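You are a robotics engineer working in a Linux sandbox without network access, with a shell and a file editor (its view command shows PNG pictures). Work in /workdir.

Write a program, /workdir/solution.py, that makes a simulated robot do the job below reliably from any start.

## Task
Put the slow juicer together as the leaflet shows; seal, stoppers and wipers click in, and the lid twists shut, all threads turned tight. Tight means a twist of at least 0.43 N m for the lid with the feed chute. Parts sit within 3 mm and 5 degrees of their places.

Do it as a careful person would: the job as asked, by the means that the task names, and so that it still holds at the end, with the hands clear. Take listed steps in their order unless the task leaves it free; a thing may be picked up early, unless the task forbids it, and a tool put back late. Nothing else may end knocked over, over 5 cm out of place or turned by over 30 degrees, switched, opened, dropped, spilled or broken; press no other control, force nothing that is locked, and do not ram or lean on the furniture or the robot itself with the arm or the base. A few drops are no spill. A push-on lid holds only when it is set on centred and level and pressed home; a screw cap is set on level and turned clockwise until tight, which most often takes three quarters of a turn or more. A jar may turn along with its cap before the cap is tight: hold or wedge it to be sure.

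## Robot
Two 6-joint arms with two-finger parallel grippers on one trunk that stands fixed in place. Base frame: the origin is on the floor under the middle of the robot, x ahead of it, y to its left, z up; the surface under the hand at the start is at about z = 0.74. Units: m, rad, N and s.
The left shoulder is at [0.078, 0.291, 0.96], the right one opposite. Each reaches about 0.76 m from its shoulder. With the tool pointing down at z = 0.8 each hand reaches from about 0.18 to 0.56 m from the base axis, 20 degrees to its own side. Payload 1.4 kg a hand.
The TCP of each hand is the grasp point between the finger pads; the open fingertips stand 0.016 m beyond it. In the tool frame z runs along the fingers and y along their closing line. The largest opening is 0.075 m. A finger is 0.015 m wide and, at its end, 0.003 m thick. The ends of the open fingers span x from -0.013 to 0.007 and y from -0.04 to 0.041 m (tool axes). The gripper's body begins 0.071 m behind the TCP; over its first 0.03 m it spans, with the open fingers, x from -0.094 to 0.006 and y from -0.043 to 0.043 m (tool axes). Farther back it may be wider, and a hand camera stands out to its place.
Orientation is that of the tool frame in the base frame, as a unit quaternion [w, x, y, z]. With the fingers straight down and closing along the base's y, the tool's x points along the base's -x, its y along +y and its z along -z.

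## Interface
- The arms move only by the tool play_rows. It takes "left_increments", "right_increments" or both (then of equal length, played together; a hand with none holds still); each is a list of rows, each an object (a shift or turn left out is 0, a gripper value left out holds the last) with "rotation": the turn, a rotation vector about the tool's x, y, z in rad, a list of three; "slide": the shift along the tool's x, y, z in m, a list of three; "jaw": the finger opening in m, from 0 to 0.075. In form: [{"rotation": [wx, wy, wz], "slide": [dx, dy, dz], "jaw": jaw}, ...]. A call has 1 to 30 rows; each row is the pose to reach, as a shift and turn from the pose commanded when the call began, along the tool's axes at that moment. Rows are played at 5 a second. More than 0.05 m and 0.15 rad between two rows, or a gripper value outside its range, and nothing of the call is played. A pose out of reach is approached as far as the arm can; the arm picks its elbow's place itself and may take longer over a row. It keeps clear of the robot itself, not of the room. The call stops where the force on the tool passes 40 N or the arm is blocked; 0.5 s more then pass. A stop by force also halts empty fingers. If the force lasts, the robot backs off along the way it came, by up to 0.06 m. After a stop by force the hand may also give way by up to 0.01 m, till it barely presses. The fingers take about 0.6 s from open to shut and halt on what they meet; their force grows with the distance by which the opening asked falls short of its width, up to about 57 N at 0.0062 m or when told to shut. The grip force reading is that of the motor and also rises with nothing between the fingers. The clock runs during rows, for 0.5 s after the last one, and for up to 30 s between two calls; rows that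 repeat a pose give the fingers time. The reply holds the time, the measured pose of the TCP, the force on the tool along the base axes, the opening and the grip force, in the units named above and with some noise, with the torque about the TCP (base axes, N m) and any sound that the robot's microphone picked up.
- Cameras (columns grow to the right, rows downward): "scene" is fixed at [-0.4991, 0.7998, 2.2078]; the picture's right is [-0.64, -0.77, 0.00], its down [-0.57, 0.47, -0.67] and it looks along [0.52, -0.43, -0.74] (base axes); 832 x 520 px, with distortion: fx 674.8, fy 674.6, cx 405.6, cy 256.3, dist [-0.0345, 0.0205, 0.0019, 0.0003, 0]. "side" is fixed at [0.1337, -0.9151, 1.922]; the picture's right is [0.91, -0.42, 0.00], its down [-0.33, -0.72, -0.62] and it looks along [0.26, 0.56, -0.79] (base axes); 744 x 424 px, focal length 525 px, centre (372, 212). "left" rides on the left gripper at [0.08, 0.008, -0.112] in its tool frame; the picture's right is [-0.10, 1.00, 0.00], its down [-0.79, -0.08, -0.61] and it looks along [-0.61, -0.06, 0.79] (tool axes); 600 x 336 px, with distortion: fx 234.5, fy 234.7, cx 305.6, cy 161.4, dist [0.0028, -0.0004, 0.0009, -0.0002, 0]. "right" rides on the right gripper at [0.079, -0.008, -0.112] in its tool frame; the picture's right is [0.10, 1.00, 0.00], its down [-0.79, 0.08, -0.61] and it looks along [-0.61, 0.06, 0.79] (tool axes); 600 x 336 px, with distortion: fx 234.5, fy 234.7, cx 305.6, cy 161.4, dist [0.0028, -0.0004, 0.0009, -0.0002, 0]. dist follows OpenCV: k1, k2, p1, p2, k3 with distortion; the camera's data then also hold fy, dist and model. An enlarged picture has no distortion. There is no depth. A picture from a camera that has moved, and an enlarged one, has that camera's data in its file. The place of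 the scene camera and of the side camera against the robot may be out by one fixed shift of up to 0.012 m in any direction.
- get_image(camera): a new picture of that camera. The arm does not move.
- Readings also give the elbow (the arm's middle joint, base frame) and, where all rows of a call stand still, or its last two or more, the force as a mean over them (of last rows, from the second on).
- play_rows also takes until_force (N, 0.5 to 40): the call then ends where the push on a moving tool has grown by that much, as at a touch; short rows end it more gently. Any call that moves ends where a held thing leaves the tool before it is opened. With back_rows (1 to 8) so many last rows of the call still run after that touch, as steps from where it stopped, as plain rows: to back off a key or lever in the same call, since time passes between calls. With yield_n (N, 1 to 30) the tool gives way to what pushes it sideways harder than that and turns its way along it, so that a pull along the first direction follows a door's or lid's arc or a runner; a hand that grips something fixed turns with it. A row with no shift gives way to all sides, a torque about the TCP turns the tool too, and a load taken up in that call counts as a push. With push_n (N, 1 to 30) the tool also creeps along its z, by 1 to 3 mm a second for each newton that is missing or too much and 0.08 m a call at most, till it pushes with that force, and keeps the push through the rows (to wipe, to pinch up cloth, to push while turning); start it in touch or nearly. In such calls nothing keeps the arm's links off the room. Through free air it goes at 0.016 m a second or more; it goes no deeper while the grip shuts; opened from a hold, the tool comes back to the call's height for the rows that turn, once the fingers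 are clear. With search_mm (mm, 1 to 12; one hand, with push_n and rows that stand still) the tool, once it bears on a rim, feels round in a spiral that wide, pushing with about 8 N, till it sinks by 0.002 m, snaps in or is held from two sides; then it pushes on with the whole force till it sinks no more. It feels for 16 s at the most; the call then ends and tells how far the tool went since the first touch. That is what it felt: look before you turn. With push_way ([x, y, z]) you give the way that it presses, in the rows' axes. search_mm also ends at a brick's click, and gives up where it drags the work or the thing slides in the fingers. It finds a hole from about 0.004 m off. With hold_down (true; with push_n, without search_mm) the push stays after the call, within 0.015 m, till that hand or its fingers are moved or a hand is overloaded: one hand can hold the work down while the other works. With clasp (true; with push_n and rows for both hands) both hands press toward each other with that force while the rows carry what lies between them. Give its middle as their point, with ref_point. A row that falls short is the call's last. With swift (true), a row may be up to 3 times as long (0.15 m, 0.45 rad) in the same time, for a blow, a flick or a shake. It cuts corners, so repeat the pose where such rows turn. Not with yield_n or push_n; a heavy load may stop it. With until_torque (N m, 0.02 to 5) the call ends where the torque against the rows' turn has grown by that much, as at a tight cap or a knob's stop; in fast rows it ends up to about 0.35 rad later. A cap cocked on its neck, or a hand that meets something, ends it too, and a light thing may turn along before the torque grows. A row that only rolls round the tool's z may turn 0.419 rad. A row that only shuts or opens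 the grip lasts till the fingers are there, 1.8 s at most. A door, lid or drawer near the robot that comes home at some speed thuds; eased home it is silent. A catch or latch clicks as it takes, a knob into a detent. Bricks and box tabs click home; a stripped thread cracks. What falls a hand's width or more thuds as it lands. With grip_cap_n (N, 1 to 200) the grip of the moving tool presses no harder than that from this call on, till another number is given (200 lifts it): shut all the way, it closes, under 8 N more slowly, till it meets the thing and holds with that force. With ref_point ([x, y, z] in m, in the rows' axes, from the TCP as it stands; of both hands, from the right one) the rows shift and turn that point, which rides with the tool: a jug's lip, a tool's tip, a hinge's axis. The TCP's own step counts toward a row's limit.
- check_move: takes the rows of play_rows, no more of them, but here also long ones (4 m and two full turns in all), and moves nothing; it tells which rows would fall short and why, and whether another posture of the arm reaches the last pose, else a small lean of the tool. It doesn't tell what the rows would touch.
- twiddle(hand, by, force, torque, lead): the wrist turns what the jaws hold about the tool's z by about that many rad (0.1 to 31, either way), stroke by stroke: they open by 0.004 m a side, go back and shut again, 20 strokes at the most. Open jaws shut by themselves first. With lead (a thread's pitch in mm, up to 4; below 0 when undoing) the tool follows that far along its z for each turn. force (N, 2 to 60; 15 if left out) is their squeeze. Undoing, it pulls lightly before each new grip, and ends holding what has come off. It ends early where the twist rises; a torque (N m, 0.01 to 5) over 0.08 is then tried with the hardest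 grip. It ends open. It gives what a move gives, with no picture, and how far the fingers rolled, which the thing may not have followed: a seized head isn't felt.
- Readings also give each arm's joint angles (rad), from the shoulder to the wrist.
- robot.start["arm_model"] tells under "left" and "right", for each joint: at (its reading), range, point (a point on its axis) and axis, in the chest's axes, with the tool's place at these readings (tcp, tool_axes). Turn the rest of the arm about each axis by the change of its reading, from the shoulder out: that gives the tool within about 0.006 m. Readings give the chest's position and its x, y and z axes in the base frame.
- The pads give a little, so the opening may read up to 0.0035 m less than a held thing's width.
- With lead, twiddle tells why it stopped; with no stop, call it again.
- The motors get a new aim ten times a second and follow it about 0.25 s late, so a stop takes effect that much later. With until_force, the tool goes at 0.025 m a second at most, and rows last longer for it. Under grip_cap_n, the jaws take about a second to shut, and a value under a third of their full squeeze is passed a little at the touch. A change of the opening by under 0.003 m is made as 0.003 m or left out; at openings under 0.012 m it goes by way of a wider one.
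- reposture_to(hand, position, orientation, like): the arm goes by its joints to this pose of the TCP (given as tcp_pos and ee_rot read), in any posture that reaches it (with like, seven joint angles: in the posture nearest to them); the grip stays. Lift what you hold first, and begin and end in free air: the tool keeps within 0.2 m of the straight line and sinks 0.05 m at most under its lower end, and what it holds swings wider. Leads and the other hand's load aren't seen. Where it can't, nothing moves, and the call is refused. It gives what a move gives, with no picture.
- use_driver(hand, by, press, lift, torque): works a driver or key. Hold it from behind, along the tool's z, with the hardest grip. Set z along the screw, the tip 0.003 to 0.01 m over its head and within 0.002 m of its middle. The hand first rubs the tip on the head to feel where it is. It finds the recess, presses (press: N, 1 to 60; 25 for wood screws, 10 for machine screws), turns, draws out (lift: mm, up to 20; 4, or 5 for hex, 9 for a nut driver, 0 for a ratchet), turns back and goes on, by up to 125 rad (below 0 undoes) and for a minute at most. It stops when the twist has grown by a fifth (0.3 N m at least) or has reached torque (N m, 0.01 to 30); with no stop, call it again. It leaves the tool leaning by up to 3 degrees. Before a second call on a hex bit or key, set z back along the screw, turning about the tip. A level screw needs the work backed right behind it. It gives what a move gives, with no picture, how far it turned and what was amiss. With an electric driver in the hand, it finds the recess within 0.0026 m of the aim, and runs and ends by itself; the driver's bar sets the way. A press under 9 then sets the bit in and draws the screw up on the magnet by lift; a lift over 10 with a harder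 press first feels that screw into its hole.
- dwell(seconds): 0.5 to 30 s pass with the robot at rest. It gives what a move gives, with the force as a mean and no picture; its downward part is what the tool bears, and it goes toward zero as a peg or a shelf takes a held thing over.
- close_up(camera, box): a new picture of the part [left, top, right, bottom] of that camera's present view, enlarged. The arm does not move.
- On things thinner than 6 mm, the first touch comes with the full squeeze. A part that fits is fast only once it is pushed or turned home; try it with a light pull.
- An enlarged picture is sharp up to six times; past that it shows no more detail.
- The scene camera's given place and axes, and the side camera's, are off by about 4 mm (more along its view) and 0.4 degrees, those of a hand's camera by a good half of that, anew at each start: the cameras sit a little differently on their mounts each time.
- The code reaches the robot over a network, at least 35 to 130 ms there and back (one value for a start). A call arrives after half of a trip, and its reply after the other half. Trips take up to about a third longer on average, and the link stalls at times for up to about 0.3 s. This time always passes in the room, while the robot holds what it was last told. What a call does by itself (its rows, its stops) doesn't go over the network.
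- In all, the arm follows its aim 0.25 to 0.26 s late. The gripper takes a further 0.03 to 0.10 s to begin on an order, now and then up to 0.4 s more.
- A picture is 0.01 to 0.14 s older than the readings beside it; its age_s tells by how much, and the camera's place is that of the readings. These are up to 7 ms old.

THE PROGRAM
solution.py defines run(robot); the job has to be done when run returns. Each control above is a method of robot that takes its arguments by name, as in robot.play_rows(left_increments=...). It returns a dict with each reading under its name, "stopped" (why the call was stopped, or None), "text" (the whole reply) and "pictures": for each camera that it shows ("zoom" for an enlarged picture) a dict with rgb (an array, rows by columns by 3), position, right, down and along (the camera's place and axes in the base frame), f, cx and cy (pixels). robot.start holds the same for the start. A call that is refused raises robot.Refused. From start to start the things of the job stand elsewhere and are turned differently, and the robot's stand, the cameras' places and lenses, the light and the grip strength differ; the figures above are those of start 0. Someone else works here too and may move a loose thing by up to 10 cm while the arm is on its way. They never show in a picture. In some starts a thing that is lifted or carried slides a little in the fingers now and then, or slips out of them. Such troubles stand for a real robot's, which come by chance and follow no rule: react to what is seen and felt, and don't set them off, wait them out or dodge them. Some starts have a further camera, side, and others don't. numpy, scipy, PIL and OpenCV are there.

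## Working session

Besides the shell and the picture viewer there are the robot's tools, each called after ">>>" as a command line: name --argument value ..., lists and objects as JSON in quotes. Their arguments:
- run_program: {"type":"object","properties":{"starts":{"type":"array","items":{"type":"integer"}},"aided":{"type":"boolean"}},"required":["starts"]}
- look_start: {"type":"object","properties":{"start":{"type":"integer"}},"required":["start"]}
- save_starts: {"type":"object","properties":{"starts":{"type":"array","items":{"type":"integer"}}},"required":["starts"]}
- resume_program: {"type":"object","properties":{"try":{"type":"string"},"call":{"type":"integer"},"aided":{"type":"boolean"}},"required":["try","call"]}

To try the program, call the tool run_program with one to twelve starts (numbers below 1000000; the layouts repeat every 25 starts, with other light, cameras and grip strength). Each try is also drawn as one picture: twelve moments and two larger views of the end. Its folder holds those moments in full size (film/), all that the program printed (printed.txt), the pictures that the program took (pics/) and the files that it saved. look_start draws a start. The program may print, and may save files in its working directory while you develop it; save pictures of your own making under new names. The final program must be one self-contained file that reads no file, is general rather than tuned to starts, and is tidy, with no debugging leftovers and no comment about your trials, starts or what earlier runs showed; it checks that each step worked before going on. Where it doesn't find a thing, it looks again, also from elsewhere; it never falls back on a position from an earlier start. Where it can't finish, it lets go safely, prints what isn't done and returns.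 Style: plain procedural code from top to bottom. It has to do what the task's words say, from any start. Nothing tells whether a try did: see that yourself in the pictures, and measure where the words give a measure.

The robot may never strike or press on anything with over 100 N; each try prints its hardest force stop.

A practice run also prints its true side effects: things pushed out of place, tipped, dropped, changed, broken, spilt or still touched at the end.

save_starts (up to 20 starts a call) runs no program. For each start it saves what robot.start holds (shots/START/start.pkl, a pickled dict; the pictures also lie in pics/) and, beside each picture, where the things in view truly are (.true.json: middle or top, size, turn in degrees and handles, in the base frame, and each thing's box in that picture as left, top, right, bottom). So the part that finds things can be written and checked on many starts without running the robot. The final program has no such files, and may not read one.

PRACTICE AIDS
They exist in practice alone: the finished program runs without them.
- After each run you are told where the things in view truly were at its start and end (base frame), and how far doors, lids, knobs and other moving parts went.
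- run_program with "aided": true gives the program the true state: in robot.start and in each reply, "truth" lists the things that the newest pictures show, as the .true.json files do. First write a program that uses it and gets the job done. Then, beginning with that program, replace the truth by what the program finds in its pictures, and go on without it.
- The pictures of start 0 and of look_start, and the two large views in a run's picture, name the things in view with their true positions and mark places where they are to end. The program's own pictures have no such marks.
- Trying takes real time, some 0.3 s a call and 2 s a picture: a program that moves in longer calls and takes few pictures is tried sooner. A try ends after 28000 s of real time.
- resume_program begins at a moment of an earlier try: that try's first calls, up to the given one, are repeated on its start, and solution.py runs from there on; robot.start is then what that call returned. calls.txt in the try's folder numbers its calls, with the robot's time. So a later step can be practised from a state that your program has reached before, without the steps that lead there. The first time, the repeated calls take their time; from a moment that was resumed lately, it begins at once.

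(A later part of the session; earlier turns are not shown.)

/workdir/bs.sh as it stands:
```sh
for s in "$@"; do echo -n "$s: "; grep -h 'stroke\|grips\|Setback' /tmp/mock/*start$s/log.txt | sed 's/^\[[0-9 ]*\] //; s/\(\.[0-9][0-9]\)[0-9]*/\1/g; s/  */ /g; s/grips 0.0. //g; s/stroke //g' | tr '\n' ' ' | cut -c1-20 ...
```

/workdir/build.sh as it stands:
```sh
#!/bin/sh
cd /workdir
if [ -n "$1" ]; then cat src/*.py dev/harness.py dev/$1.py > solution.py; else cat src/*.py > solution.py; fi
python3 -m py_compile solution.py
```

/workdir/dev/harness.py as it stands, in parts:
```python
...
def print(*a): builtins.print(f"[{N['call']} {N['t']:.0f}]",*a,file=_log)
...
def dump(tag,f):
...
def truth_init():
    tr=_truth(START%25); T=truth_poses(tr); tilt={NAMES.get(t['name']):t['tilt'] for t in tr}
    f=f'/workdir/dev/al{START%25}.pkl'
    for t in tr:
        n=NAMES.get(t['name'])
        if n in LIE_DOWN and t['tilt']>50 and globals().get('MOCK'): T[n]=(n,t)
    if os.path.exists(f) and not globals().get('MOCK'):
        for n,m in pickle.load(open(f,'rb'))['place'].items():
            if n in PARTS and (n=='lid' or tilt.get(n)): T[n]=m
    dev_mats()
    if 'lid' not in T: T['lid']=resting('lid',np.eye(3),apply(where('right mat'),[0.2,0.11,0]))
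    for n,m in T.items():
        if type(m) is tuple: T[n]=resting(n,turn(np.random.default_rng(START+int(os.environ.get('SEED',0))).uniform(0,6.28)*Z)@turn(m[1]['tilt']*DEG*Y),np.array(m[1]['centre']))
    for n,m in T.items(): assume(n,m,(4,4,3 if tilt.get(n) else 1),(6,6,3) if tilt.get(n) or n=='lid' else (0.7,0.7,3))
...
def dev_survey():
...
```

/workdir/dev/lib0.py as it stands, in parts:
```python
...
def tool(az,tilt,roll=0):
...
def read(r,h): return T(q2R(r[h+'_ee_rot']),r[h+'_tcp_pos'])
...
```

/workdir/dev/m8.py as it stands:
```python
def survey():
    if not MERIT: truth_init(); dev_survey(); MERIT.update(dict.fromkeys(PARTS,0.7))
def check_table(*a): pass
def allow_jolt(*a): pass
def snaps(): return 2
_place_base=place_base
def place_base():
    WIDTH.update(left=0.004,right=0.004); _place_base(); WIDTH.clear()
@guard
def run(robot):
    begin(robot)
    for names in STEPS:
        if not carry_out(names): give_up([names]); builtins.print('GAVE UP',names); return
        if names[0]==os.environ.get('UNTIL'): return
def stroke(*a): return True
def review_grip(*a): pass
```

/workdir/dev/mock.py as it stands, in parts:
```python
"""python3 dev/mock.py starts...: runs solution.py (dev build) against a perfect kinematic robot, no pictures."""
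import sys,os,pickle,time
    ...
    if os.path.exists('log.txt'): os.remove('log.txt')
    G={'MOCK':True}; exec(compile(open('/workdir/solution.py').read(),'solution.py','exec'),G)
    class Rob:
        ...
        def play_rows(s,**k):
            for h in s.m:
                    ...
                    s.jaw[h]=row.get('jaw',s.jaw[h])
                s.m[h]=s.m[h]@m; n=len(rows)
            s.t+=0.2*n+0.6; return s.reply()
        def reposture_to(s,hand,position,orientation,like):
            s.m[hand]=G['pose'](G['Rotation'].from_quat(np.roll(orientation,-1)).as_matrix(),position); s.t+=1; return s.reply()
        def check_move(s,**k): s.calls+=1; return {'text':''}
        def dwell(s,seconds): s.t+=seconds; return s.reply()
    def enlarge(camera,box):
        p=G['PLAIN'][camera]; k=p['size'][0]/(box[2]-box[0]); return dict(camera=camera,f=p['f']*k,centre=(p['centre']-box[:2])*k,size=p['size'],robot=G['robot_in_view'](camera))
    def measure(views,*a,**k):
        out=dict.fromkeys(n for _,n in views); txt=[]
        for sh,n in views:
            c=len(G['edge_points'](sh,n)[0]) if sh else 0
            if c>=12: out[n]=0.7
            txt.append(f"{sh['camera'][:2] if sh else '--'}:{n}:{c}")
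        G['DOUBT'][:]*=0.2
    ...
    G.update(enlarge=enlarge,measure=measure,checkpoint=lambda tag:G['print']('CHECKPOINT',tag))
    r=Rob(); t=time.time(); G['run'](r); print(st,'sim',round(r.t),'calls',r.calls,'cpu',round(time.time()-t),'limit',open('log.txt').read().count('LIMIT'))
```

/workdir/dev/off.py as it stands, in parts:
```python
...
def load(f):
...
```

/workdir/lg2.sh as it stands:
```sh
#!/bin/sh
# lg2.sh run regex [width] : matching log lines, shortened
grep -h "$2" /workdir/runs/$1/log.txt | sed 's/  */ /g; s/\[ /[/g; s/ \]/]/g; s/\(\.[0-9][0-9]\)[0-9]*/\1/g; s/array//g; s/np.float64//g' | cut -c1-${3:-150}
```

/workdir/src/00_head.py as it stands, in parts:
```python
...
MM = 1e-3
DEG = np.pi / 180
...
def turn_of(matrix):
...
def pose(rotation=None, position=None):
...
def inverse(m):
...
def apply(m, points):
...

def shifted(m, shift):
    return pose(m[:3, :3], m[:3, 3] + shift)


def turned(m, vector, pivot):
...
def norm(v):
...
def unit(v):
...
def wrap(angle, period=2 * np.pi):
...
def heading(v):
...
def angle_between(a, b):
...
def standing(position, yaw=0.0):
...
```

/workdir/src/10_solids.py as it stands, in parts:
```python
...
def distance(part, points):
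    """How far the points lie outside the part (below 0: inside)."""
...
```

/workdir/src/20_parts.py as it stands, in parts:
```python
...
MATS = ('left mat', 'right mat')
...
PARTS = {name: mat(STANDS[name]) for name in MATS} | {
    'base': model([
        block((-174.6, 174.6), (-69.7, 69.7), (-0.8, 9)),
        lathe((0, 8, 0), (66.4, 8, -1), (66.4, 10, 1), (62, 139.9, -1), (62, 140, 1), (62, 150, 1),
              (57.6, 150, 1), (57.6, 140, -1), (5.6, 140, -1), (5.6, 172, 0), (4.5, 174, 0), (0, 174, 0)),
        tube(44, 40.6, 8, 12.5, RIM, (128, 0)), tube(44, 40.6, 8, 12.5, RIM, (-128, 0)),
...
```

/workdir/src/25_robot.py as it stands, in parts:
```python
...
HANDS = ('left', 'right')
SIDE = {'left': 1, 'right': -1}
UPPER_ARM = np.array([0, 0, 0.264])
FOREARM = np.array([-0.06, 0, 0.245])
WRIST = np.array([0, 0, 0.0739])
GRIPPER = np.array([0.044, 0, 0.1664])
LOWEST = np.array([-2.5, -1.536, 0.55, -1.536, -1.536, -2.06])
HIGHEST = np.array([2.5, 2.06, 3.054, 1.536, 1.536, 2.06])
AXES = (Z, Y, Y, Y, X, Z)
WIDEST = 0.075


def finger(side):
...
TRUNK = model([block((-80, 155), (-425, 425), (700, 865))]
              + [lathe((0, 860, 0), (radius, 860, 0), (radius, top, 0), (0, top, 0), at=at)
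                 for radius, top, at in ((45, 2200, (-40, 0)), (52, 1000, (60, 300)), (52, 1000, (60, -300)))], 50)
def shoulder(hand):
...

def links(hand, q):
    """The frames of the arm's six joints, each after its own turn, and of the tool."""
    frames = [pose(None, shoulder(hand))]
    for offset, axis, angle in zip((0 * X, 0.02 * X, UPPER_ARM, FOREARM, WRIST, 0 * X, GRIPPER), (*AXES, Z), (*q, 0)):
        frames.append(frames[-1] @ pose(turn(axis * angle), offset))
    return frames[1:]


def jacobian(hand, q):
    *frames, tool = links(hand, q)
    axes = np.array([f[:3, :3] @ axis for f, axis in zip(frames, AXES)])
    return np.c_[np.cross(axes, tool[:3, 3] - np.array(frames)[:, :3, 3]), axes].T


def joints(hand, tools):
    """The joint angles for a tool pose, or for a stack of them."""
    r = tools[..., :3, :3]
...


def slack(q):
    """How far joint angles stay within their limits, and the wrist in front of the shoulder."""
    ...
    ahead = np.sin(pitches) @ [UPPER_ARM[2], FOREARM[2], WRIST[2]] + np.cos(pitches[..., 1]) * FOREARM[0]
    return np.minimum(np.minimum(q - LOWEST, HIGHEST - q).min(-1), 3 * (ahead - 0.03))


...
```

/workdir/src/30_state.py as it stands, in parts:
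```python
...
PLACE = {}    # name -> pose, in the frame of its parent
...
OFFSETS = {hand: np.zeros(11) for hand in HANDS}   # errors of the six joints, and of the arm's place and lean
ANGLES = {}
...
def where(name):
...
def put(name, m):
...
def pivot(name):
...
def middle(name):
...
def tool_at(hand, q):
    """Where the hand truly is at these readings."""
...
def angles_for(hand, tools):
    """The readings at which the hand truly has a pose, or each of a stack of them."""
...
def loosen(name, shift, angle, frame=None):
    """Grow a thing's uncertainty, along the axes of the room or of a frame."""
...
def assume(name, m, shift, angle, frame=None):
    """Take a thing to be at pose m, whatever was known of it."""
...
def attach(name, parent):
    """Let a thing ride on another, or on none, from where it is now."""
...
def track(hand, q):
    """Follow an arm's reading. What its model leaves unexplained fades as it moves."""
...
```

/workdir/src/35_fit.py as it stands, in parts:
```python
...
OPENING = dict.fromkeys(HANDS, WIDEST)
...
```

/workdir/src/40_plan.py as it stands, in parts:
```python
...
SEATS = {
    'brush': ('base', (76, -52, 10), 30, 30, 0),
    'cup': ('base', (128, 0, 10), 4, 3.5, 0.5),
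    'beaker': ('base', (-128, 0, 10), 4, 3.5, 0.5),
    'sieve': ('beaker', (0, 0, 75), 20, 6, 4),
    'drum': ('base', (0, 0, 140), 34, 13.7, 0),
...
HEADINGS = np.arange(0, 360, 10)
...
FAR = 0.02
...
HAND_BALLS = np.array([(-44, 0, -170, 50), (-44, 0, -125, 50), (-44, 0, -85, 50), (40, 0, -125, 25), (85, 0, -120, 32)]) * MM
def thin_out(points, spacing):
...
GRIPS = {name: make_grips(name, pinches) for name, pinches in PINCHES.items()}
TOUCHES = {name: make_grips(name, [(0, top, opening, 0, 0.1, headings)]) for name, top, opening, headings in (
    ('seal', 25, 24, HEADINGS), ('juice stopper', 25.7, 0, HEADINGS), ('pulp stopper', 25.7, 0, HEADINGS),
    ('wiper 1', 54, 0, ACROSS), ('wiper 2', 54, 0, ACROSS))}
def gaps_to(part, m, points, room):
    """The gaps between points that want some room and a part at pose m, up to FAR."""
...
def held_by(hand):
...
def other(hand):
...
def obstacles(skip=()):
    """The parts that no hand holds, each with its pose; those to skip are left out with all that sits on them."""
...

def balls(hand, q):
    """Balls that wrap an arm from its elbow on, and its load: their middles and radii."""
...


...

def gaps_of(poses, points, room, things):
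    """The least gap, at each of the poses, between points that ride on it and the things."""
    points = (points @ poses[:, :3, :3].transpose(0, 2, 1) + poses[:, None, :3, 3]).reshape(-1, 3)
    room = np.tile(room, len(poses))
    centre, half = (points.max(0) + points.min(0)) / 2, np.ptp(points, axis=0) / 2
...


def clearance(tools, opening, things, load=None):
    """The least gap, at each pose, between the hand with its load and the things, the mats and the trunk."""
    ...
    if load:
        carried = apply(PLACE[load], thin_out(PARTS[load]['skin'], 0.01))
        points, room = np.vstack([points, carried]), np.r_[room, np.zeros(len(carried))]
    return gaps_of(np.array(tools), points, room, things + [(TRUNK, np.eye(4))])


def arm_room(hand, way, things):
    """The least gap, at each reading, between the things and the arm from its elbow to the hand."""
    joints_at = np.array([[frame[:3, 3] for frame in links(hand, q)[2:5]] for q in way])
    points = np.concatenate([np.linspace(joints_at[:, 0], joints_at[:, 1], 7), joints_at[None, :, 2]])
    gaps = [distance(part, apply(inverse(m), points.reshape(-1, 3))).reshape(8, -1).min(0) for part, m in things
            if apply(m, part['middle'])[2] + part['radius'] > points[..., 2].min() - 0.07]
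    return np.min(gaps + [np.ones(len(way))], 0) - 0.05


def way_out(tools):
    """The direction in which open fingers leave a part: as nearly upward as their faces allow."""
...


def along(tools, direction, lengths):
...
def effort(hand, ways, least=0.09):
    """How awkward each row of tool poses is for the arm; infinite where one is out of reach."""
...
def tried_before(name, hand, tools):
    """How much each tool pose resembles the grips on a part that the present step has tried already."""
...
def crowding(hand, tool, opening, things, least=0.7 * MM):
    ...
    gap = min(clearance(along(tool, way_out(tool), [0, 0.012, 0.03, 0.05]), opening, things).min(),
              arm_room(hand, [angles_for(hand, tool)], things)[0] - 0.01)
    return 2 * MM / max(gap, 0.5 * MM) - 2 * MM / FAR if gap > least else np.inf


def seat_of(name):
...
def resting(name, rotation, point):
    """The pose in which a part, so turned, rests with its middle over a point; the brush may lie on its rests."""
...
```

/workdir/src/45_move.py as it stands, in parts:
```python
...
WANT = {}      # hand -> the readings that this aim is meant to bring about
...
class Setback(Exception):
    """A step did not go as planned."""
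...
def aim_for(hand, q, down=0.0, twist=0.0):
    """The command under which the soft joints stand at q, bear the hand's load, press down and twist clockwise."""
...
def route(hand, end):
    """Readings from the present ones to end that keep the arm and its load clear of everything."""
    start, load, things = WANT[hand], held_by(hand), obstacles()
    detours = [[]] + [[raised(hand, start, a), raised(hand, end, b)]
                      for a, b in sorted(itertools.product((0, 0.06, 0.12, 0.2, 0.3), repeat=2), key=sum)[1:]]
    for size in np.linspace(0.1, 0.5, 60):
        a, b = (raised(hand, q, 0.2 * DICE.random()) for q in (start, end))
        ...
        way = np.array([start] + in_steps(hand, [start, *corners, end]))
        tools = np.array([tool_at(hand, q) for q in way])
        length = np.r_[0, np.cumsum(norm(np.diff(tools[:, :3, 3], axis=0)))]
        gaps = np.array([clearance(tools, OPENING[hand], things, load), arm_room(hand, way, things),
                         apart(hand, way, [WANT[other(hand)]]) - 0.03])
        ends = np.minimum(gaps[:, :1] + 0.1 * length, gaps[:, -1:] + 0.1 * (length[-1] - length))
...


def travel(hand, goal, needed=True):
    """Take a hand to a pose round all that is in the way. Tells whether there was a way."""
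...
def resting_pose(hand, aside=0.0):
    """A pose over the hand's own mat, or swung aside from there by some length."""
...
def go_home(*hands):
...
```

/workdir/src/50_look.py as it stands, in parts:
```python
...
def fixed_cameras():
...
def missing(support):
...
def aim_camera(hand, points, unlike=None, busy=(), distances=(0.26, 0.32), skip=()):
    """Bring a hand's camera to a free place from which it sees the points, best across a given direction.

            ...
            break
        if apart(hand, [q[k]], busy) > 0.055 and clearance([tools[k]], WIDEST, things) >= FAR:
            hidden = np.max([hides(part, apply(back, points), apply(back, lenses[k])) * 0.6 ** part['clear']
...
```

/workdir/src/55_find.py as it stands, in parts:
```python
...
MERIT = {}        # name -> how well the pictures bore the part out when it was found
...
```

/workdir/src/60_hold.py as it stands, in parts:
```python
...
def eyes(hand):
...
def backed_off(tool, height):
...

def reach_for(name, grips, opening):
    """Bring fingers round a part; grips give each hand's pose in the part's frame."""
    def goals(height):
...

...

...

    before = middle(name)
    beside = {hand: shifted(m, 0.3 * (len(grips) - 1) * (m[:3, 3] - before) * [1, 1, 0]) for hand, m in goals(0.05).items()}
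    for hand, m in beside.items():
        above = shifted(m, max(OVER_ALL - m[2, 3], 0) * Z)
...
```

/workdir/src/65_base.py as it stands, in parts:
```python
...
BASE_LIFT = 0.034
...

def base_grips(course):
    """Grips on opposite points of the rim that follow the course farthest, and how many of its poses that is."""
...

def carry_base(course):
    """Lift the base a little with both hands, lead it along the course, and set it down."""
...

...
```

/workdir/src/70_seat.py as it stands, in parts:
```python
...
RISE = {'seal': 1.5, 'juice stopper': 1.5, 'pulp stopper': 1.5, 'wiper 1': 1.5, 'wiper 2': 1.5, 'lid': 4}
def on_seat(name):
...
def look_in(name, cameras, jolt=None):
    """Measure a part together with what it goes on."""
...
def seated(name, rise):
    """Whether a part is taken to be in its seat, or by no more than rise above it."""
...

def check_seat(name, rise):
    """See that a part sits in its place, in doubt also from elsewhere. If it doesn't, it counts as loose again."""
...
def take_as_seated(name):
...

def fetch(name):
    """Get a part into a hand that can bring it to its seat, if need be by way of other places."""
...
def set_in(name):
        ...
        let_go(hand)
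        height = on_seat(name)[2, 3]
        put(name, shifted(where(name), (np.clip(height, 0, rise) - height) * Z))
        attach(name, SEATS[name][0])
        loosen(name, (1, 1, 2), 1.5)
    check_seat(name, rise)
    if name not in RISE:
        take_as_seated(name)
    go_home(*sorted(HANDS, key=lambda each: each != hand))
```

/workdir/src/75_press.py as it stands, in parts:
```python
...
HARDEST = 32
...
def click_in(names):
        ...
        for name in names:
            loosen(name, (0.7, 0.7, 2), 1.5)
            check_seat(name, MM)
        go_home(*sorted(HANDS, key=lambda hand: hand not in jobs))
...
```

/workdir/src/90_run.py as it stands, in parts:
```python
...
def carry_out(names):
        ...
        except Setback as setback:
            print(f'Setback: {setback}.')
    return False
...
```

```bash
cd /workdir && cat > /tmp/a.py <<'E'
exec(open('/workdir/dev/off.py').read())
load('runs/038_start66/fail1.pkl')
print({h:OFFSETS[h][:6]/DEG for h in HANDS}, where('base')[:3,3], heading(where('base')[:3,0])/DEG)
name='wiper 1'
print(on_seat(name)[:3,3]/MM, turn_of(on_seat(name))/DEG, on_seat('frame')[:3,3]/MM,turn_of(on_seat('frame'))/DEG)
touches, things = TOUCHES[name], obstacles([name])
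tools = where(name) @ touches['tool']
print(touches['tilt']/DEG)
for hand in HANDS:
    costs = effort(hand, along(tools, Z, [-0.005, 0.04])) + 4 * (touches['tilt'][:, None] - 5 * DEG) ** 2
    costs = np.where(touches['valid'], costs + 0.1 * angles_for(hand, tools)[..., 5] ** 2, np.inf)
    for cost,index in sorted((c,i) for i,c in np.ndenumerate(costs) if c<np.inf)[:14]:
        home = shifted(tools[index], -on_seat(name)[2, 3] * Z); q=angles_for(hand, home)
        print(hand,round(cost,2),round(touches['tilt'][index[0]]/DEG),index[1],q/DEG,round(slack(aim_for(hand,q, HARDEST)),2),clearance(along(home, Z, [0, 0.02]), 0, things)/MM)
E
python3 /tmp/a.py; ./lg2.sh 038_start66 'SET\|Setback' 150 | tail -8
```

```text
{'left': array([ 0.23,  0.01,  0.32, -1.25,  0.24,  2.84]), 'right': array([-0.3 ,  1.15,  0.34,  1.83, -1.2 , -2.68])} [ 0.39 -0.05  0.74] -90.66695710260208
[ 3.4   1.49 -2.07] [-1.2   3.88 -0.71] [-0.51 -0.73 -0.06] [  0.11  -0.05 178.37]
[-80. -75. -70. -65. -60. -55. -50. -45. -40. -35. -30. -25. -20. -15. -10.  -5.   0.   5.  10.  15.  20.  25.  30.  35.  40.  45.  50.  55.  60.  65.  70.  75.  80.]
left 0.38 15 15 [-39.83  31.11  66.99  64.66   0.91  -9.71] 0.31 [-0.93 17.63]
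left 0.4 15 16 [-39.79  31.27  66.69  65.32  -1.65 -19.34] 0.3 [-0.84 17.6 ]
left 0.43 20 15 [-40.08  25.43  76.33  56.     0.2  -10.01] 0.4 [-0.93 17.62]
left 0.44 20 16 [-40.43  25.76  75.73  57.    -3.32 -19.75] 0.38 [-0.73 17.6 ]
left 0.45 15 17 [-39.76  31.57  66.15  66.51  -4.08 -29.01] 0.28 [-0.74 17.59]
left 0.48 20 17 [-40.76  26.39  74.63  58.78  -6.65 -29.56] 0.36 [-0.7  17.58]
left 0.52 15 18 [-39.74  32.    65.38  68.2   -6.32 -38.75] 0.26 [-0.54 17.58]
left 0.53 20 18 [-41.06  27.3   73.05  61.31  -9.7  -39.49] 0.32 [-0.54 17.57]
left 0.6 25 15 [-40.36  20.32  84.79  47.67  -0.56 -10.27] 0.48 [-0.93 17.61]
left 0.61 20 19 [-41.33  28.5   71.01  64.54 -12.36 -49.56] 0.28 [-0.57 17.56]
left 0.62 25 16 [-41.12  20.82  83.9   48.99  -5.08 -20.05] 0.46 [-0.73 17.59]
left 0.65 25 17 [-41.83  21.75  82.32  51.34  -9.35 -29.95] 0.43 [-0.6  17.57]
left 0.66 15 19 [-39.71  32.55  64.39  70.36  -8.3  -48.6 ] 0.23 [-0.57 17.57]
left 0.69 25 18 [-42.47  23.11  80.04  54.68 -13.23 -40.04] 0.39 [-0.54 17.56]
right 0.55 20 21 [46.23 33.05 62.74 64.4   9.92 20.05] 0.28 [-0.85 17.56]
right 0.63 20 20 [46.53 33.84 61.39 66.34 13.2  29.98] 0.25 [-0.67 17.56]
right 0.66 25 21 [46.94 27.35 72.35 55.74 11.65 19.93] 0.36 [-0.85 17.56]
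right 0.7 25 20 [47.59 28.48 70.53 58.22 15.82 29.98] 0.34 [-0.67 17.55]
right 0.77 20 19 [46.81 34.99 59.42 69.12 16.18 40.08] 0.21 [-0.57 17.56]
right 0.78 25 19 [48.18 30.12 67.86 61.8  19.6  40.29] 0.29 [-0.57 17.55]
right 0.9 30 21 [47.68 22.3  80.94 47.44 13.43 19.67] 0.45 [-0.85 17.55]
right 0.91 25 18 [48.67 32.28 64.3  66.45 22.85 50.9 ] 0.24 [-0.54 17.56]
right 0.93 30 20 [48.7  23.75 78.7  50.43 18.53 29.79] 0.42 [-0.67 17.54]
right 0.99 30 19 [49.6  25.84 75.41 54.78 23.13 40.28] 0.37 [-0.57 17.54]
right 1.09 30 18 [50.35 28.59 71.01 60.49 27.05 51.22] 0.3 [-0.54 17.55]
right 1.21 35 21 [48.46 17.77 88.83 39.3  15.25 19.26] 0.53 [-0.84 17.54]
right 1.25 35 20 [49.85 19.51 86.23 42.76 21.31 29.38] 0.5 [-0.67 17.54]
right 1.27 30 17 [50.92 32.05 65.42 67.51 30.14 62.59] 0.22 [-0.6  17.56]
[1320 1314] SET wiper 1 [3.4 1.4 -2.08] 4.1 0.38 True
[1320 1314] Setback: no hand can press on the wiper 1.
[1416 1391] SET wiper 1 [3.38 1.41 -2.06] 4.1 0.68 True
[1416 1391] Setback: no hand can press on the wiper 1.
[1499 1464] SET wiper 1 [3.39 1.35 -2.06] 4.1 0.37 True
[1499 1464] Setback: no hand can press on the wiper 1.
[1594 1539] SET wiper 1 [3.39 1.14 -2.06] 4.2 0.34 True
[1594 1539] Setback: no hand can press on the wiper 1.
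```

```bash
cd /workdir && grep -n "PART wiper 1" runs/038_start66/log.txt | head -2; awk '/PART wiper 1/{f=1} f{print} /Setback/{if(f)exit}' runs/038_start66/log.txt | grep -v settle | cut -c1-170 | tail -42; grep -n "wiper\|frame" src/20_parts.py
```

```text
594:[948 991] PART wiper 1 left seat True tilts [35. 35.] [0.39 0.   0.92] [0. 0. 1.]
[975 1011] above 0.5002590269251909
[976 1014] at 0.9310721905858913
[977 1015] width 11.6 11.2 53.7
[979 1018]   jolt wiper 1 0.92 0.91 
[979 1018]   ov105 le wiper 1:0.92[-1.5 -0.4  0.6]
[998 1026] table  base:0.70
[1002 1026]   jolt wiper 1 0.86 0.86 
[1002 1026]   ov106 le,ri,sc,si wiper 1:0.90[-0.5 -1.6  0. ] frame:0.68[-0.   0.7  0.1]
[1005 1033]   jolt wiper 1 0.8 0.53 
[1005 1033]   ov107 le,ri wiper 1:0.82[-0.2 -0.6 -0.4] frame:0.74[-0.  0. -0.]
[1005 1033]   gate h 40.6 off [-1.66 -1.12] rot [0.18 0.38 0.62] sd 0.22589276990799406
[1008 1037]   jolt wiper 1 0.76 0.73 
[1008 1037]   ov108 le,ri wiper 1:0.86[-0.5 -0.2  0.3] frame:0.74[ 0.  0. -0.]
[1008 1037]   gate h 38.5 off [1.1  2.36] rot [ 0.14  0.1  -0.07] sd 0.2696290273011803
[1009 1040]   peck 2 [0. 0.] h 37.3 off [0.35 0.87] rot [-0.04 -0.26 -0.2 ]
[1010 1043]   peck 2 [ 0.37 -0.16] h 37.1 off [ 0.42 -0.79] rot [-0.17 -0.03  0.18]
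[1011 1046]   peck 2 [-0.06 -0.67] h 37.6 off [-0.9  -0.33] rot [-0.32  0.07 -0.03]
[1012 1049]   peck 2 [0.01 0.38] h 37.4 off [ 0.72 -0.75] rot [-0.27 -0.03 -0.13]
[1015 1052]   jolt wiper 1 0.83 0.55 
[1015 1052]   ov109 le,ri wiper 1:0.86[0.7 0.5 0.2] frame:0.73[-0.  -0.3 -0. ]
[1015 1052]   gate h 43.3 off [ 1.87 -0.93] rot [-0.15 -0.08 -0.39] sd 0.2323414011644442
[1018 1056]   jolt wiper 1 0.77 0.74 
[1018 1056]   ov110 le,ri wiper 1:0.79[ 0.2 -0.3 -0.2] frame:0.75[ 0.  0. -0.]
[1018 1056]   gate h 38.5 off [ 0.05 -1.61] rot [0.05 0.16 0.41] sd 0.27748116042023024
[1019 1059]   peck 2 [-1.18 -0.24] h 37.1 off [0.44 0.92] rot [-0.27 -0.    0.12]
[1020 1062]   peck 2 [ 0.1  -0.77] h 36.9 off [0.87 1.71] rot [ 0.04 -0.16  0.02]
[1021 1065]   peck 2 [ 0.39 -0.25] h 37.0 off [ 1.17 -0.13] rot [ 0.01 -0.08  0.2 ]
[1022 1068]   peck 2 [-0.04 -1.94] h 35.0 off [-0.26  0.26] rot [-0.07 -0.15  0.23]
[1023 1070]   peck 1.5 [-0.04 -1.94] h 33.0 off [-0.24  0.05] rot [-0.07 -0.15  0.23]
[1024 1071]   peck 1.5 [-0.04 -1.94] h 30.2 off [-0.43  0.35] rot [ 0.04 -0.15  0.02]
[1025 1073]   peck 1.5 [-0.04 -1.94] h 23.7 off [-0.77  0.31] rot [ 0.04 -0.14  0.02]
[1026 1075]   peck 1.5 [-0.04 -1.94] h 16.9 off [-1.52  0.28] rot [-0.06 -0.04 -0.03]
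[1030 1079]   jolt wiper 1 0.56 0.66 JOLTED
[1030 1079]   ov111 le,ri wiper 1:0.63[ 1.2  3.1 -4.7] frame:0.59[-0.1 -0.  -0. ]
[1030 1079] SET wiper 1 [-2.37  1.35 -2.85] 9.6 0.6257073796128735 False
[1036 1086]   jolt wiper 1 0.38 0.29 
[1036 1086]   ov112 le,ri,sc,si wiper 1:0.78[ 0.6  0.2 -0.1] frame:0.69[-0.6  0.2 -0.1]
[1036 1086] SET wiper 1 [-1.96  0.16 -2.98] 8.4 0.7782137332572756 False
[1042 1091]   jolt wiper 1 0.41 0.43 
[1042 1091]   ov113 le,ri,sc,si wiper 1:0.80[-2.9  3.5  1.1] frame:0.61[-0.  -0.1 -0. ]
[1042 1091] SET wiper 1 [ 3.4   1.49 -2.07] 4.1 0.7966628371542138 True
[1046 1101] Setback: no hand can press on the wiper 1.
64:    'frame': model([tube(59, 38.9, 0, 5), tube(50.4, 48.3, 40, 45, (0, 0, 0, 0))] + [
69:    'wiper 1': model(WIPER, 1.5),
70:    'wiper 2': model(WIPER, 1.5),
```

```bash
cd /workdir && sed -n 1,82p src/20_parts.py | grep -n -i -A4 "WIPER =\|'frame'\|'drum'" | cut -c1-170; python3 ov.py 1 038_start66 111 112 113
```

```text
36:WIPER = [block((-2.2, 2.2), (-5.8, 5.8), (0, 54))]
37-PARTS = {name: mat(STANDS[name]) for name in MATS} | {
38-    'base': model([
39-        block((-174.6, 174.6), (-69.7, 69.7), (-0.8, 9)),
40-        lathe((0, 8, 0), (66.4, 8, -1), (66.4, 10, 1), (62, 139.9, -1), (62, 140, 1), (62, 150, 1),
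--
54:    'drum': model([
55-        lathe((16.9, 0, 1), (57, 0, -1), (57, 10.3, -1), (64, 10.3, 0), (64, 76, 1), (60, 76, 1), (60, 15, 1),
56-              (16.9, 15, 1)),
57-        block((-6, 6), (64, 76), (12.3, 49.7)),
58-        block((64, 119.6), (-12.8, 12.8), (15, 31)), block((-64, -119.6), (-10.4, 10.4), (15, 31)),
--
64:    'frame': model([tube(59, 38.9, 0, 5), tube(50.4, 48.3, 40, 45, (0, 0, 0, 0))] + [
65-        solid for s in (-1, 1) for solid in (
66-            block((48.6 * s, 58 * s), (-9.5, 9.5), (5, 42.3), 1),
67-            block((50.6 * s, 55.9 * s), (-6.3, 6.3), (42.3, 42.4)),
68-            block((-4.9, 4.9), (48.6 * s, 51.9 * s), (5, 40)))], 3),
```

View /workdir/v/a.png

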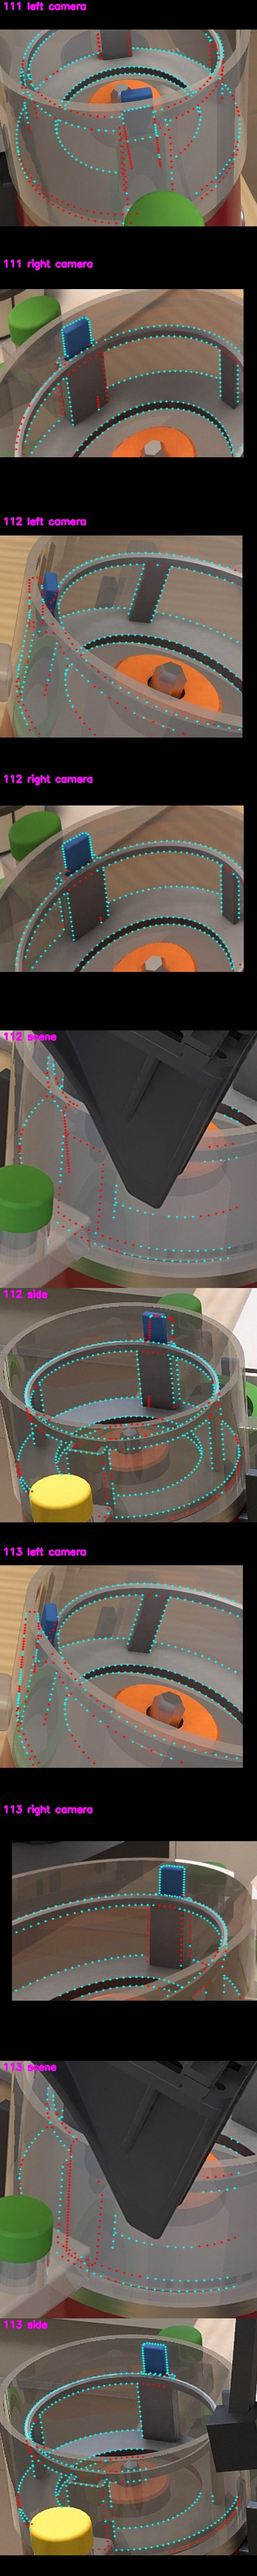

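```bash
cd /workdir && cp -r src /tmp/src_038
cat > /tmp/e.py <<'E'
from dev.ed import *
sub('00','''def shifted(m, shift):''','''def carried(poses, points):
    """Where each of a stack of poses takes the points."""
    return np.asarray(points) @ poses[..., :3, :3].swapaxes(-1, -2) + poses[..., None, :3, 3]


def shifted(m, shift):''')
sub('25','''AXES = (Z, Y, Y, Y, X, Z)
''','''AXES = (Z, Y, Y, Y, X, Z)
STRIDES = [pose(None, offset) for offset in (0 * X, 0.02 * X, UPPER_ARM, FOREARM, WRIST, 0 * X)]
SPINS = [np.pad(np.cross(np.eye(3), axis), (0, 1)) for axis in AXES]
''')
cut('25','def links(','def joints(','''def links(hand, q):
    """The frames of the arm's six joints, each after its own turn, and of the tool; q may be a stack."""
    frames = [pose(None, shoulder(hand))]
    for stride, spin, angle in zip(STRIDES, SPINS, np.moveaxis(q, -1, 0)[..., None, None]):
        frames.append(frames[-1] @ (stride + np.sin(angle) * spin + (1 - np.cos(angle)) * (spin @ spin)))
    return frames[1:] + [frames[-1] @ pose(None, GRIPPER)]


def jacobian(hand, q):
    *frames, tool = links(hand, q)
    axes = np.stack([frame[..., :3, :3] @ axis for frame, axis in zip(frames, AXES)], -2)
    levers = np.stack([(tool - frame)[..., :3, 3] for frame in frames], -2)
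    return np.concatenate([np.cross(axes, levers), axes], -1).swapaxes(-1, -2)


''')
sub('25','''    return np.minimum(np.minimum(q - LOWEST, HIGHEST - q).min(-1), 3 * (ahead - 0.03))''',
'''    return np.minimum(np.minimum((q - LOWEST) * [1, 1, 0.5, 1, 1, 1], HIGHEST - q).min(-1), 3 * (ahead - 0.03))''')
cut('40','def balls(','def gaps_of(','''def arm_balls(hand, q):
    """Balls that wrap an arm from its elbow to its wrist: their middles and radii."""
    frames = links(hand, np.asarray(q))
    forearm = np.linspace(frames[2][..., :3, 3], frames[3][..., :3, 3], 6, axis=-2)
    return np.concatenate([forearm, carried(frames[3], [(-0.06, 0, 0.07), WRIST])], -2), np.r_[[0.055] * 6, 0.05, 0.045]


def balls(hand, q):
    """The same, together with those round the hand and its load."""
    load, (centres, radii) = held_by(hand), arm_balls(hand, q)
    on_tool = [*HAND_BALLS, (0, 0, 0, 0.015 + OPENING[hand] / 2), (-0.02, 0, -0.04, 0.035 + 0.4 * OPENING[hand])]
    on_tool = np.array(on_tool + ([(*apply(PLACE[load], pivot(load)), PARTS[load]['radius'])] if load else []))
    return np.concatenate([centres, carried(links(hand, np.asarray(q))[-1], on_tool[:, :3])], -2), np.r_[radii, on_tool[:, 3]]


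def apart(left, right):
    """The gap between the two arms at their readings; stacks of them are broadcast."""
    (a, own), (b, others) = balls('left', left), balls('right', right)
    return (norm(a[..., None, :] - b[..., None, :, :]) - own[:, None] - others).min((-2, -1))


def gap_to_other(hand, way, others):
    """The gap between the two arms at each of one arm's readings, with the other at any of its own."""
    return apart(*[np.array(way)[:, None], np.array(others)][::SIDE[hand]]).min(1)


''')
sub('40','''    points = (points @ poses[:, :3, :3].transpose(0, 2, 1) + poses[:, None, :3, 3]).reshape(-1, 3)
''','''    points = carried(poses, points).reshape(-1, 3)
''')
sub('40','''        carried = apply(PLACE[load], thin_out(PARTS[load]['skin'], 0.01))
        points, room = np.vstack([points, carried]), np.r_[room, np.zeros(len(carried))]''','''        more = apply(PLACE[load], thin_out(PARTS[load]['skin'], 0.01))
        points, room = np.vstack([points, more]), np.r_[room, np.zeros(len(more))]''')
cut('40','def arm_room(','def way_out(','''def arm_room(hand, way, things):
    """The least gap, at each reading, between the arm from its elbow to its wrist and the things and the trunk."""
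    centres, radii = arm_balls(hand, way)
    points = centres.reshape(-1, 3)
    gaps = [distance(part, apply(inverse(m), points)) for part, m in things
            if apply(m, part['middle'])[2] + part['radius'] > points[:, 2].min() - 0.08]
    return (np.min(gaps + [distance(TRUNK, points) - 0.012], 0).reshape(len(way), -1) - radii).min(1)


''')
sub('40','arm_room(hand, [angles_for(hand, tool)], things)[0] - 0.01)','arm_room(hand, [angles_for(hand, tool)], things)[0] - 5 * MM)')
sub('45','''    start, load, things = WANT[hand], held_by(hand), obstacles()
''','''    start, load, things = WANT[hand], held_by(hand), obstacles()
    if slack(end) < 0.02:
        return None
''')
sub('45','tools = np.array([tool_at(hand, q) for q in way])','tools = tool_at(hand, way)')
sub('45','apart(hand, way, [WANT[other(hand)]])','gap_to_other(hand, way, [WANT[other(hand)]])')
sub('50','''        if apart(hand, [q[k]], busy) > 0.055 and clearance([tools[k]], WIDEST, things) >= FAR:''',
'''        if min(gap_to_other(hand, [q[k]], busy) - 0.035, arm_room(hand, [q[k]], things), clearance([tools[k]], WIDEST, things)) >= FAR:''')
cut('65','def base_grips(','def carry_base(','''def rim_holds(hand, tools, course):
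    """Of some grips on the base's rim, those that a hand can take.

    With them come their costs up to each pose of the course, and the arm's readings and aims there.
    """
    poses = course @ tools[:, None]
    awkward = effort(hand, np.concatenate([along(poses, Z, [0, 0.045]), along(poses, way_out(poses), [0.055])], -3))
    awkward[:, 0] += 0 * effort(hand, np.array([[beside(course[0], tool)] for tool in tools]), 0.04).clip(None, np.inf).round()
    tilt = GRIPS['base']['tilt']
    costs = np.maximum.accumulate(awkward, 1) + (1.5 * tilt ** 2 + 3 * tilt ** 4 + 3 * tried_before('base', hand, poses[:, 0]))[:, None]
    chosen = np.flatnonzero(costs[:, 0] < np.inf)
    if len(chosen):
        chosen = chosen[clearance(poses[chosen, 0], 0.015, obstacles()) > 0.5 * MM]
    q = angles_for(hand, pose(None, BASE_LIFT * Z) @ poses[chosen])
    aims = aim_for(hand, q, -16)
    return tools[chosen], np.where(np.minimum.accumulate(slack(aims), 1) > 0.03, costs[chosen], np.inf), q, aims


def base_grips(course):
    """Grips on opposite points of the rim that follow the course farthest, and how many of its poses that is."""
    progress = 0.7 * np.arange(len(course)) + 4 * (np.arange(len(course)) >= len(course) - 2)
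    offers = []
    for k in range(len(HEADINGS)):
        tools, costs, readings, aims = zip(*(rim_holds(hand, GRIPS['base']['tool'][:, k - opposite], course)
                                             for hand, opposite in zip(HANDS, (0, len(HEADINGS) // 2))))
        total = costs[0][:, None] + costs[1] - progress
        i, j, last = np.nonzero(total < np.inf)
        gaps = np.ones(total.shape)
        gaps[i, j, last] = np.minimum(apart(readings[0][i, last], readings[1][j, last]),
                                      apart(aims[0][i, last], aims[1][j, last]) + 0.008)
        gaps = np.minimum.accumulate(gaps, 2)
        total += np.where(gaps > 0.016, 60 * np.maximum(0.04 - gaps, 0), np.inf)
        if (total < np.inf).any():
            i, j, last = np.unravel_index(np.argmin(total), total.shape)
            offers.append((total.min(), dict(left=tools[0][i], right=tools[1][j]), last + 1, gaps[i, j, last]))
    if not offers:
        raise Setback('the two hands find no hold on the base')
    print('grips', round(min(offers, key=first)[3], 3), np.array([angle_between(-Z, m[:3, 2]) for m in min(offers, key=first)[1].values()]) // DEG, len(offers))
    return min(offers, key=first)[1:3]


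''')
sub('65','''    awkward[:, 0] += 0 * effort(hand, np.array([[beside(course[0], tool)] for tool in tools]), 0.04).clip(None, np.inf).round()
''','''    awkward[slack(angles_for(hand, np.array([outside(tool, course[0][:3, 3]) for tool in poses[:, 0]]))) < 0.05] = np.inf
''')
sub('60','''def reach_for(''','''def outside(tool, centre):
    """Where a hand waits that shares a part with the other one."""
    return shifted(backed_off(tool, 0.05), 0.3 * (tool[:3, 3] - centre) * [1, 1, 0])


def reach_for(''')
sub('60','''    beside = {hand: shifted(m, 0.3 * (len(grips) - 1) * (m[:3, 3] - before) * [1, 1, 0]) for hand, m in goals(0.05).items()}
''','''    beside = goals(0.05) if len(grips) == 1 else {hand: outside(m, where(name)[:3, 3]) for hand, m in goals(0).items()}
''')
cut('70','def check_seat(','def fetch(','''def take_as_seated(name, height=0.0, give=0.4):
    """Take a part to stand upright in its seat, or some height above it, give or take some mm."""
    yaw = heading(on_seat(name)[:3, 0])
    yaw -= wrap(yaw, np.pi) * ('wiper' in name)
    assume(name, seat_of(name) @ standing(height * Z, yaw), (0.5, 0.5, give), (0.5, 0.5, 1.5))


def check_seat(name, rise):
    """See that a part sits in its place, in doubt also from elsewhere. If it doesn't, it counts as loose again."""
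    points, m = apply(seat_of(name), thin_out(PARTS[name]['skin'], 0.015)), PLACE[name]
    for hand in (None, *HANDS):
        if hand:
            aim_camera(hand, points, unit(where(hand + ' camera')[:3, 3] - points.mean(0)), skip=[name])
        PLACE[name] = m
        take_as_seated(name, np.clip(on_seat(name)[2, 3], 0, rise), 2)
        loosen(name, (0.7, 0.7, 0), 1.2 * ('wiper' not in name))
        support = look_in(name, eyes('left') + eyes('right') + fixed_cameras() * bool(hand), (4, 6))
        print('SET', name, on_seat(name)[:3, 3] / MM, round(angle_between(Z, on_seat(name)[:3, 2]) / DEG, 1), support, seated(name, rise))
        if not missing(support) and seated(name, rise):
            return take_as_seated(name, np.clip(on_seat(name)[2, 3], 0, 2 * rise), 0.4 + 0.3 * (rise > 0))
    attach(name, None)
    raise Setback(f'the {name} does not sit in its place')


''')
sub('70','''        height = on_seat(name)[2, 3]
        put(name, shifted(where(name), (np.clip(height, 0, rise) - height) * Z))
        attach(name, SEATS[name][0])
        loosen(name, (1, 1, 2), 1.5)
    check_seat(name, rise)
    if name not in RISE:
        take_as_seated(name)
''','''        attach(name, SEATS[name][0])
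    check_seat(name, rise)
''')
sub('75','''            loosen(name, (0.7, 0.7, 2), 1.5)
''','')
E
python3 /tmp/e.py; grep -n "apart(\|balls(" src/*.py | grep -v "^src/40\|^src/65"; grep -h "SET" runs/03[568]*/log.txt | awk '{$1="";$2="";print}' | grep "seal\|stopper\|wiper\|lid" | sed 's/\(\.[0-9][0-9]\)[0-9]*/\1/g' | sort | cut -c1-75 | awk 'NR%3==0' | head -50
```

```text
  SET juice stopper [-0.05 -0.08 1.68] 1.0 0.73 True
  SET juice stopper [-0.35 0.15 1.54] 1.0 0.72 True
  SET juice stopper [0.28 0.03 1.66] 1.3 0.72 True
  SET juice stopper [0.45 0.36 0.6 ] 2.1 0.71 True
  SET lid [ 0.15 -0.05 4.57] 0.1 0.58 True
  SET lid [0.45 0.38 4.39] 0.1 0.54 True
  SET pulp stopper [ 0.15 -0.18 1.72] 1.1 0.73 True
  SET pulp stopper [ 0.67 -0.92 1.93] 1.6 0.77 True
  SET pulp stopper [-0.42 0.15 0.58] 1.6 0.78 True
  SET pulp stopper [-0.44 0.14 0.62] 1.5 0.76 True
  SET pulp stopper [0.19 0.46 2. ] 0.6 0.84 True
  SET seal [ 0.03 -0.19 -0.25] 0.6 0.76 True
  SET seal [ 0.17 0.08 -0.27] 0.3 0.77 True
  SET seal [-0.07 -0.06 -0.21] 0.4 0.74 True
  SET seal [0.14 0.1 1.07] 0.5 0.68 True
  SET seal [0.45 0.23 1.02] 0.5 0.61 True
  SET wiper 1 [ 0.84 -0.34 1.02] 1.0 0.83 True
  SET wiper 1 [ 3.39 1.14 -2.06] 4.2 0.34 True
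  SET wiper 1 [ 3.4 1.49 -2.07] 4.1 0.28 True
  SET wiper 1 [-0.27 -0.04 -0.03] 0.4 0.79 True
  SET wiper 1 [-0.76 -2.49 1.09] 0.6 0.85 True
  SET wiper 1 [-1.96 0.16 -2.98] 8.4 0.77 False
  SET wiper 1 [0.6 1. 0.97] 1.1 0.80 True
  SET wiper 2 [ 0.39 1.05 -1.39] 2.6 0.80 True
  SET wiper 2 [ 2.39 1.54 -0.11] 2.7 0.66 True
  SET wiper 2 [0.08 0.11 1.18] 0.3 0.77 True
  SET wiper 2 [3.16 2.23 1.1 ] 3.3 0.57 True
```

```bash
cd /workdir && cat > /tmp/e.py <<'E'
from dev.ed import *
sub('dev/mock.py',"""    G={'MOCK':True};""","""    G={'MOCK':True}; seed=int(st); st=str(seed%25); G['SEED']=seed;""")
sub('dev/mock.py',"""        def check_move(s,**k): s.calls+=1; return {'text':''}""","""        def check_move(s,**k):
            s.calls+=1; q={h:np.array([G['joints'](h,s.m[h]@G['pose'](G['turn'](r['rotation']),r['slide'])) for r in k[h+'_increments']]) if h+'_increments' in k else G['joints'](h,s.m[h])[None] for h in s.m}
            return {'text':'would meet'*s.meets(q)}
        def meets(s,q):
            P=dict(G['PARENT'])
            for h in s.m:
                n=G['held_by'](h)
                if n: G['PARENT'].pop(n)
            g=G['apart'](q['left'],q['right']).min(); t=min((G['distance'](G['TRUNK'],c.reshape(-1,3)).reshape(c.shape[:2])-r).min() for c,r in (G['balls'](h,q[h]) for h in q)); G['PARENT'].update(P)
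            s.why=(g,t); return int(g<0.002 or t<0.005)""")
sub('dev/mock.py',"""                s.m[h]=s.m[h]@m; n=len(rows)
""","""                s.m[h]=s.m[h]@m; n=len(rows)
            if s.meets({h:G['joints'](h,s.m[h])[None] for h in s.m}): G['print']('  !! LIMIT meet',s.why)
""")
sub('dev/mock.py',"""print(st,'sim'""","""print(seed,'sim'""")
sub('dev/m8.py',"""truth_init(); dev_survey(); MERIT""","""truth_init(); scramble(); MERIT""")
sub('dev/m8.py',"""def check_table""","""def scramble():
    rng=np.random.default_rng(SEED)
    if SEED>=25:
        for h in HANDS:
            OFFSETS[h][:]=rng.normal(size=11).clip(-2.1,2.1)*np.r_[[0.5*DEG]*3,[3*DEG]*3,[3.5*MM]*3,0.7*DEG,0.7*DEG]; track(h,ANGLES[h])
        def free(n): p=apply(where(n),PARTS[n]['skin']); return all(gaps_to(a,m,p,0*p[:,0]).min()>0.008 for a,m in obstacles([n,*MATS]))
        for n in ['base']+list(rng.choice([x for x in SEATS if x!='brush'],2)):
            m=where(n)
            for _ in range(30):
                put(n,shifted(turned(m,rng.normal()*(0.2 if n=='base' else 0.3)*Z,middle(n)),rng.uniform(-1,1,3)*[1,1,0]*(0.02 if n=='base' else 0.06)))
                if free(n) and (n!='base' or middle(n)[0]<0.61): break
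                put(n,m)
            if n!='base': put(n,resting(n,where(n)[:3,:3],middle(n)))
    print('offsets',[OFFSETS[h][:6]/DEG for h in HANDS],where('base')[:2,3],heading(where('base')[:3,0])/DEG)
    for h in HANDS: travel(h,resting_pose(h,0.35),False)
    go_home(*HANDS)
def check_table""")
sub('dev/harness.py',"default_rng(START+int(os.environ.get('SEED',0)))","default_rng(globals().get('SEED',START))")
E
python3 /tmp/e.py; cat > mk.sh <<'E'
#!/bin/sh
# mk.sh seeds... : mock in two processes (layout = seed%25; seed>=25: random offsets and jitter)
cd /workdir; echo "$@" | tr ' ' '\n' | xargs -P2 -n4 python3 dev/mock.py > /tmp/m1.txt 2>&1
grep -v "sim.*limit 0" /tmp/m1.txt | cut -c1-150 | uniq -c | head -${LINES_:-40}; echo "runs $(grep -c ' sim ' /tmp/m1.txt), mean sim $(awk '/ sim /{s+=$3;n++}END{print s/n}' /tmp/m1.txt), cpu $(awk '/ sim /{s+=$7;n++}END{print s/n}' /tmp/m1.txt)"
E
sed -i "s/print(f'Setback: {setback}.')/builtins.print(globals().get('SEED',''),names,f'Setback: {setback}.') if globals().get('MOCK') else 0; print(f'Setback: {setback}.')/;" /dev/null
cat >> dev/m8.py <<'E'
_si=Setback.__init__
def _init(s,*a): _si(s,*a); N['sb']=N.get('sb',0)+1; dump('fail',f"fail{N['sb']}.pkl"); builtins.print(SEED,*a)
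Setback.__init__=_init
ATTEMPTS=3
E
./build.sh m8 && time UNTIL=base ./mk.sh $(seq 25 44); sh bs.sh $(seq 25 44)
```

```text
      1 42 sim 67 calls 38 cpu 5 limit 2
runs 20, mean sim 96.75, cpu 8.35
25: [35. 10.] 13 17 17 [ 0.34 -0.06] -90.0 
26: [ 5. 35.] 13 21 21 [ 0.3 -0.02] -90.0 
27: [65. 30.] 6 23 27 [ 0.3 -0.07] -65.0 [25. 30.] 19 7 7 [ 0.3 -0.07] -90.0 
28: [35. 5.] 16 19 19 [0.3 0.02] -90.0 
29: [ 5. 45.] 18 11 15 [ 0.32 -0.1 ] -65.0 
30: [35. 65.] 4 12 20 [0.48 0.02] -30.00 [ 2. 45.] 15 9 9 [0.42 0.03] -90.0 
31: [65. 35.] 3 17 23 [ 0.42 -0.07] -45.0 [40. 3.] 16 8 8 [ 0.37 -0.06] -90.0 
32: [45. 25.] 10 11 24 [0.41 0.02] -165.0 [40. 35.] 19 14 14 [ 0.29 -0. ] -100.0 
33: [35. 5.] 15 9 18 [0.38 0.02] -135.0 [25. 15.] 19 10 10 [0.3 0.02] -90.0 
34: [50. 20.] 11 9 23 [ 0.44 -0.04] 25.0 [ 5. 45.] 17 11 15 [ 0.34 -0.07] -65.0 [25. 25.] 18 6 6 [ 0.33 -0.07] -90.0 
35: [ 5. 40.] 13 20 20 [0.3 0.03] -90.0 
36: [65. 20.] 4 17 23 [ 0.4 -0.1] -135.0 [35. 10.] 19 7 7 [ 0.39 -0.09] -90.0 
37: [ 3. 35.] 16 17 17 [0.32 0.03] -90.0 
38: [10. 30.] 16 19 19 [ 0.28 -0. ] -80.0 
39: [35. 70.] 1 16 24 [0.44 0.03] -25.00 [20. 40.] 16 4 9 [0.43 0.01] -55.0 [35. 20.] 17 6 6 [ 0.44 -0.02] -90.0 
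40: [25. 30.] 15 16 16 [0.3 0.01] -90.0 
41: [60. 30.] 7 10 23 [ 0.48 -0.06] 160.00 [45. 5.] 14 10 14 [ 0.41 -0.06] -115.0 [30. 20.] 17 6 6 [ 0.38 -0.05] -90.0 
42: [ 5. 55.] 11 21 25 [ 0.32 -0.05] -74.99 
43: [30. 60.] 4 7 29 [0.53 0.03] -115.0 [20. 50.] 9 2 24 [0.53 0.03] -112.50 [30. 60.] 10 7 24 [ 0.52 -0.02] -74.99 [70. 20.] 8 18 18 [0.37 0.04] -80.0 
44: [30. 60.] 6 13 21 [0.46 0.05] -30.00 [ 5. 35.] 15 9 9 [0.4 0.07] -90.0 sed: couldn't edit /dev/null: not a regular file

real	2m2.802s
user	3m12.122s
sys	0m3.411s
```

```bash
cd /workdir && grep -B2 -A1 LIMIT /tmp/mock/000_start17/log.txt 2>/dev/null | head -0; grep -B2 LIMIT /tmp/mock/000_start42/log.txt | cut -c1-150; time ./mk.sh $(seq 25 44) $(seq 50 69)
```

```text
[28 50] carry [33.89 32.87] [array([ 0.44, -0.49,  0.11]), array([0.62, 1.08, 1.13])] {'left': 0.003, 'right': 0.003}
[29 52] carry [33.93 33.31] [array([ 0.3 , -0.42,  0.07]), array([0.44, 1.16, 0.69])] {'left': 0.003, 'right': 0.003}
[31 57]   !! LIMIT meet (np.float64(0.028867658959684267), np.float64(-0.0018992246191013862))
[32 58]   !! LIMIT meet (np.float64(0.028867658959684267), np.float64(-0.0018992246191013862))
Still running in the background as job /tmp/bash_jobs.1000/b95c83f74fe3 (pid 11360).
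```

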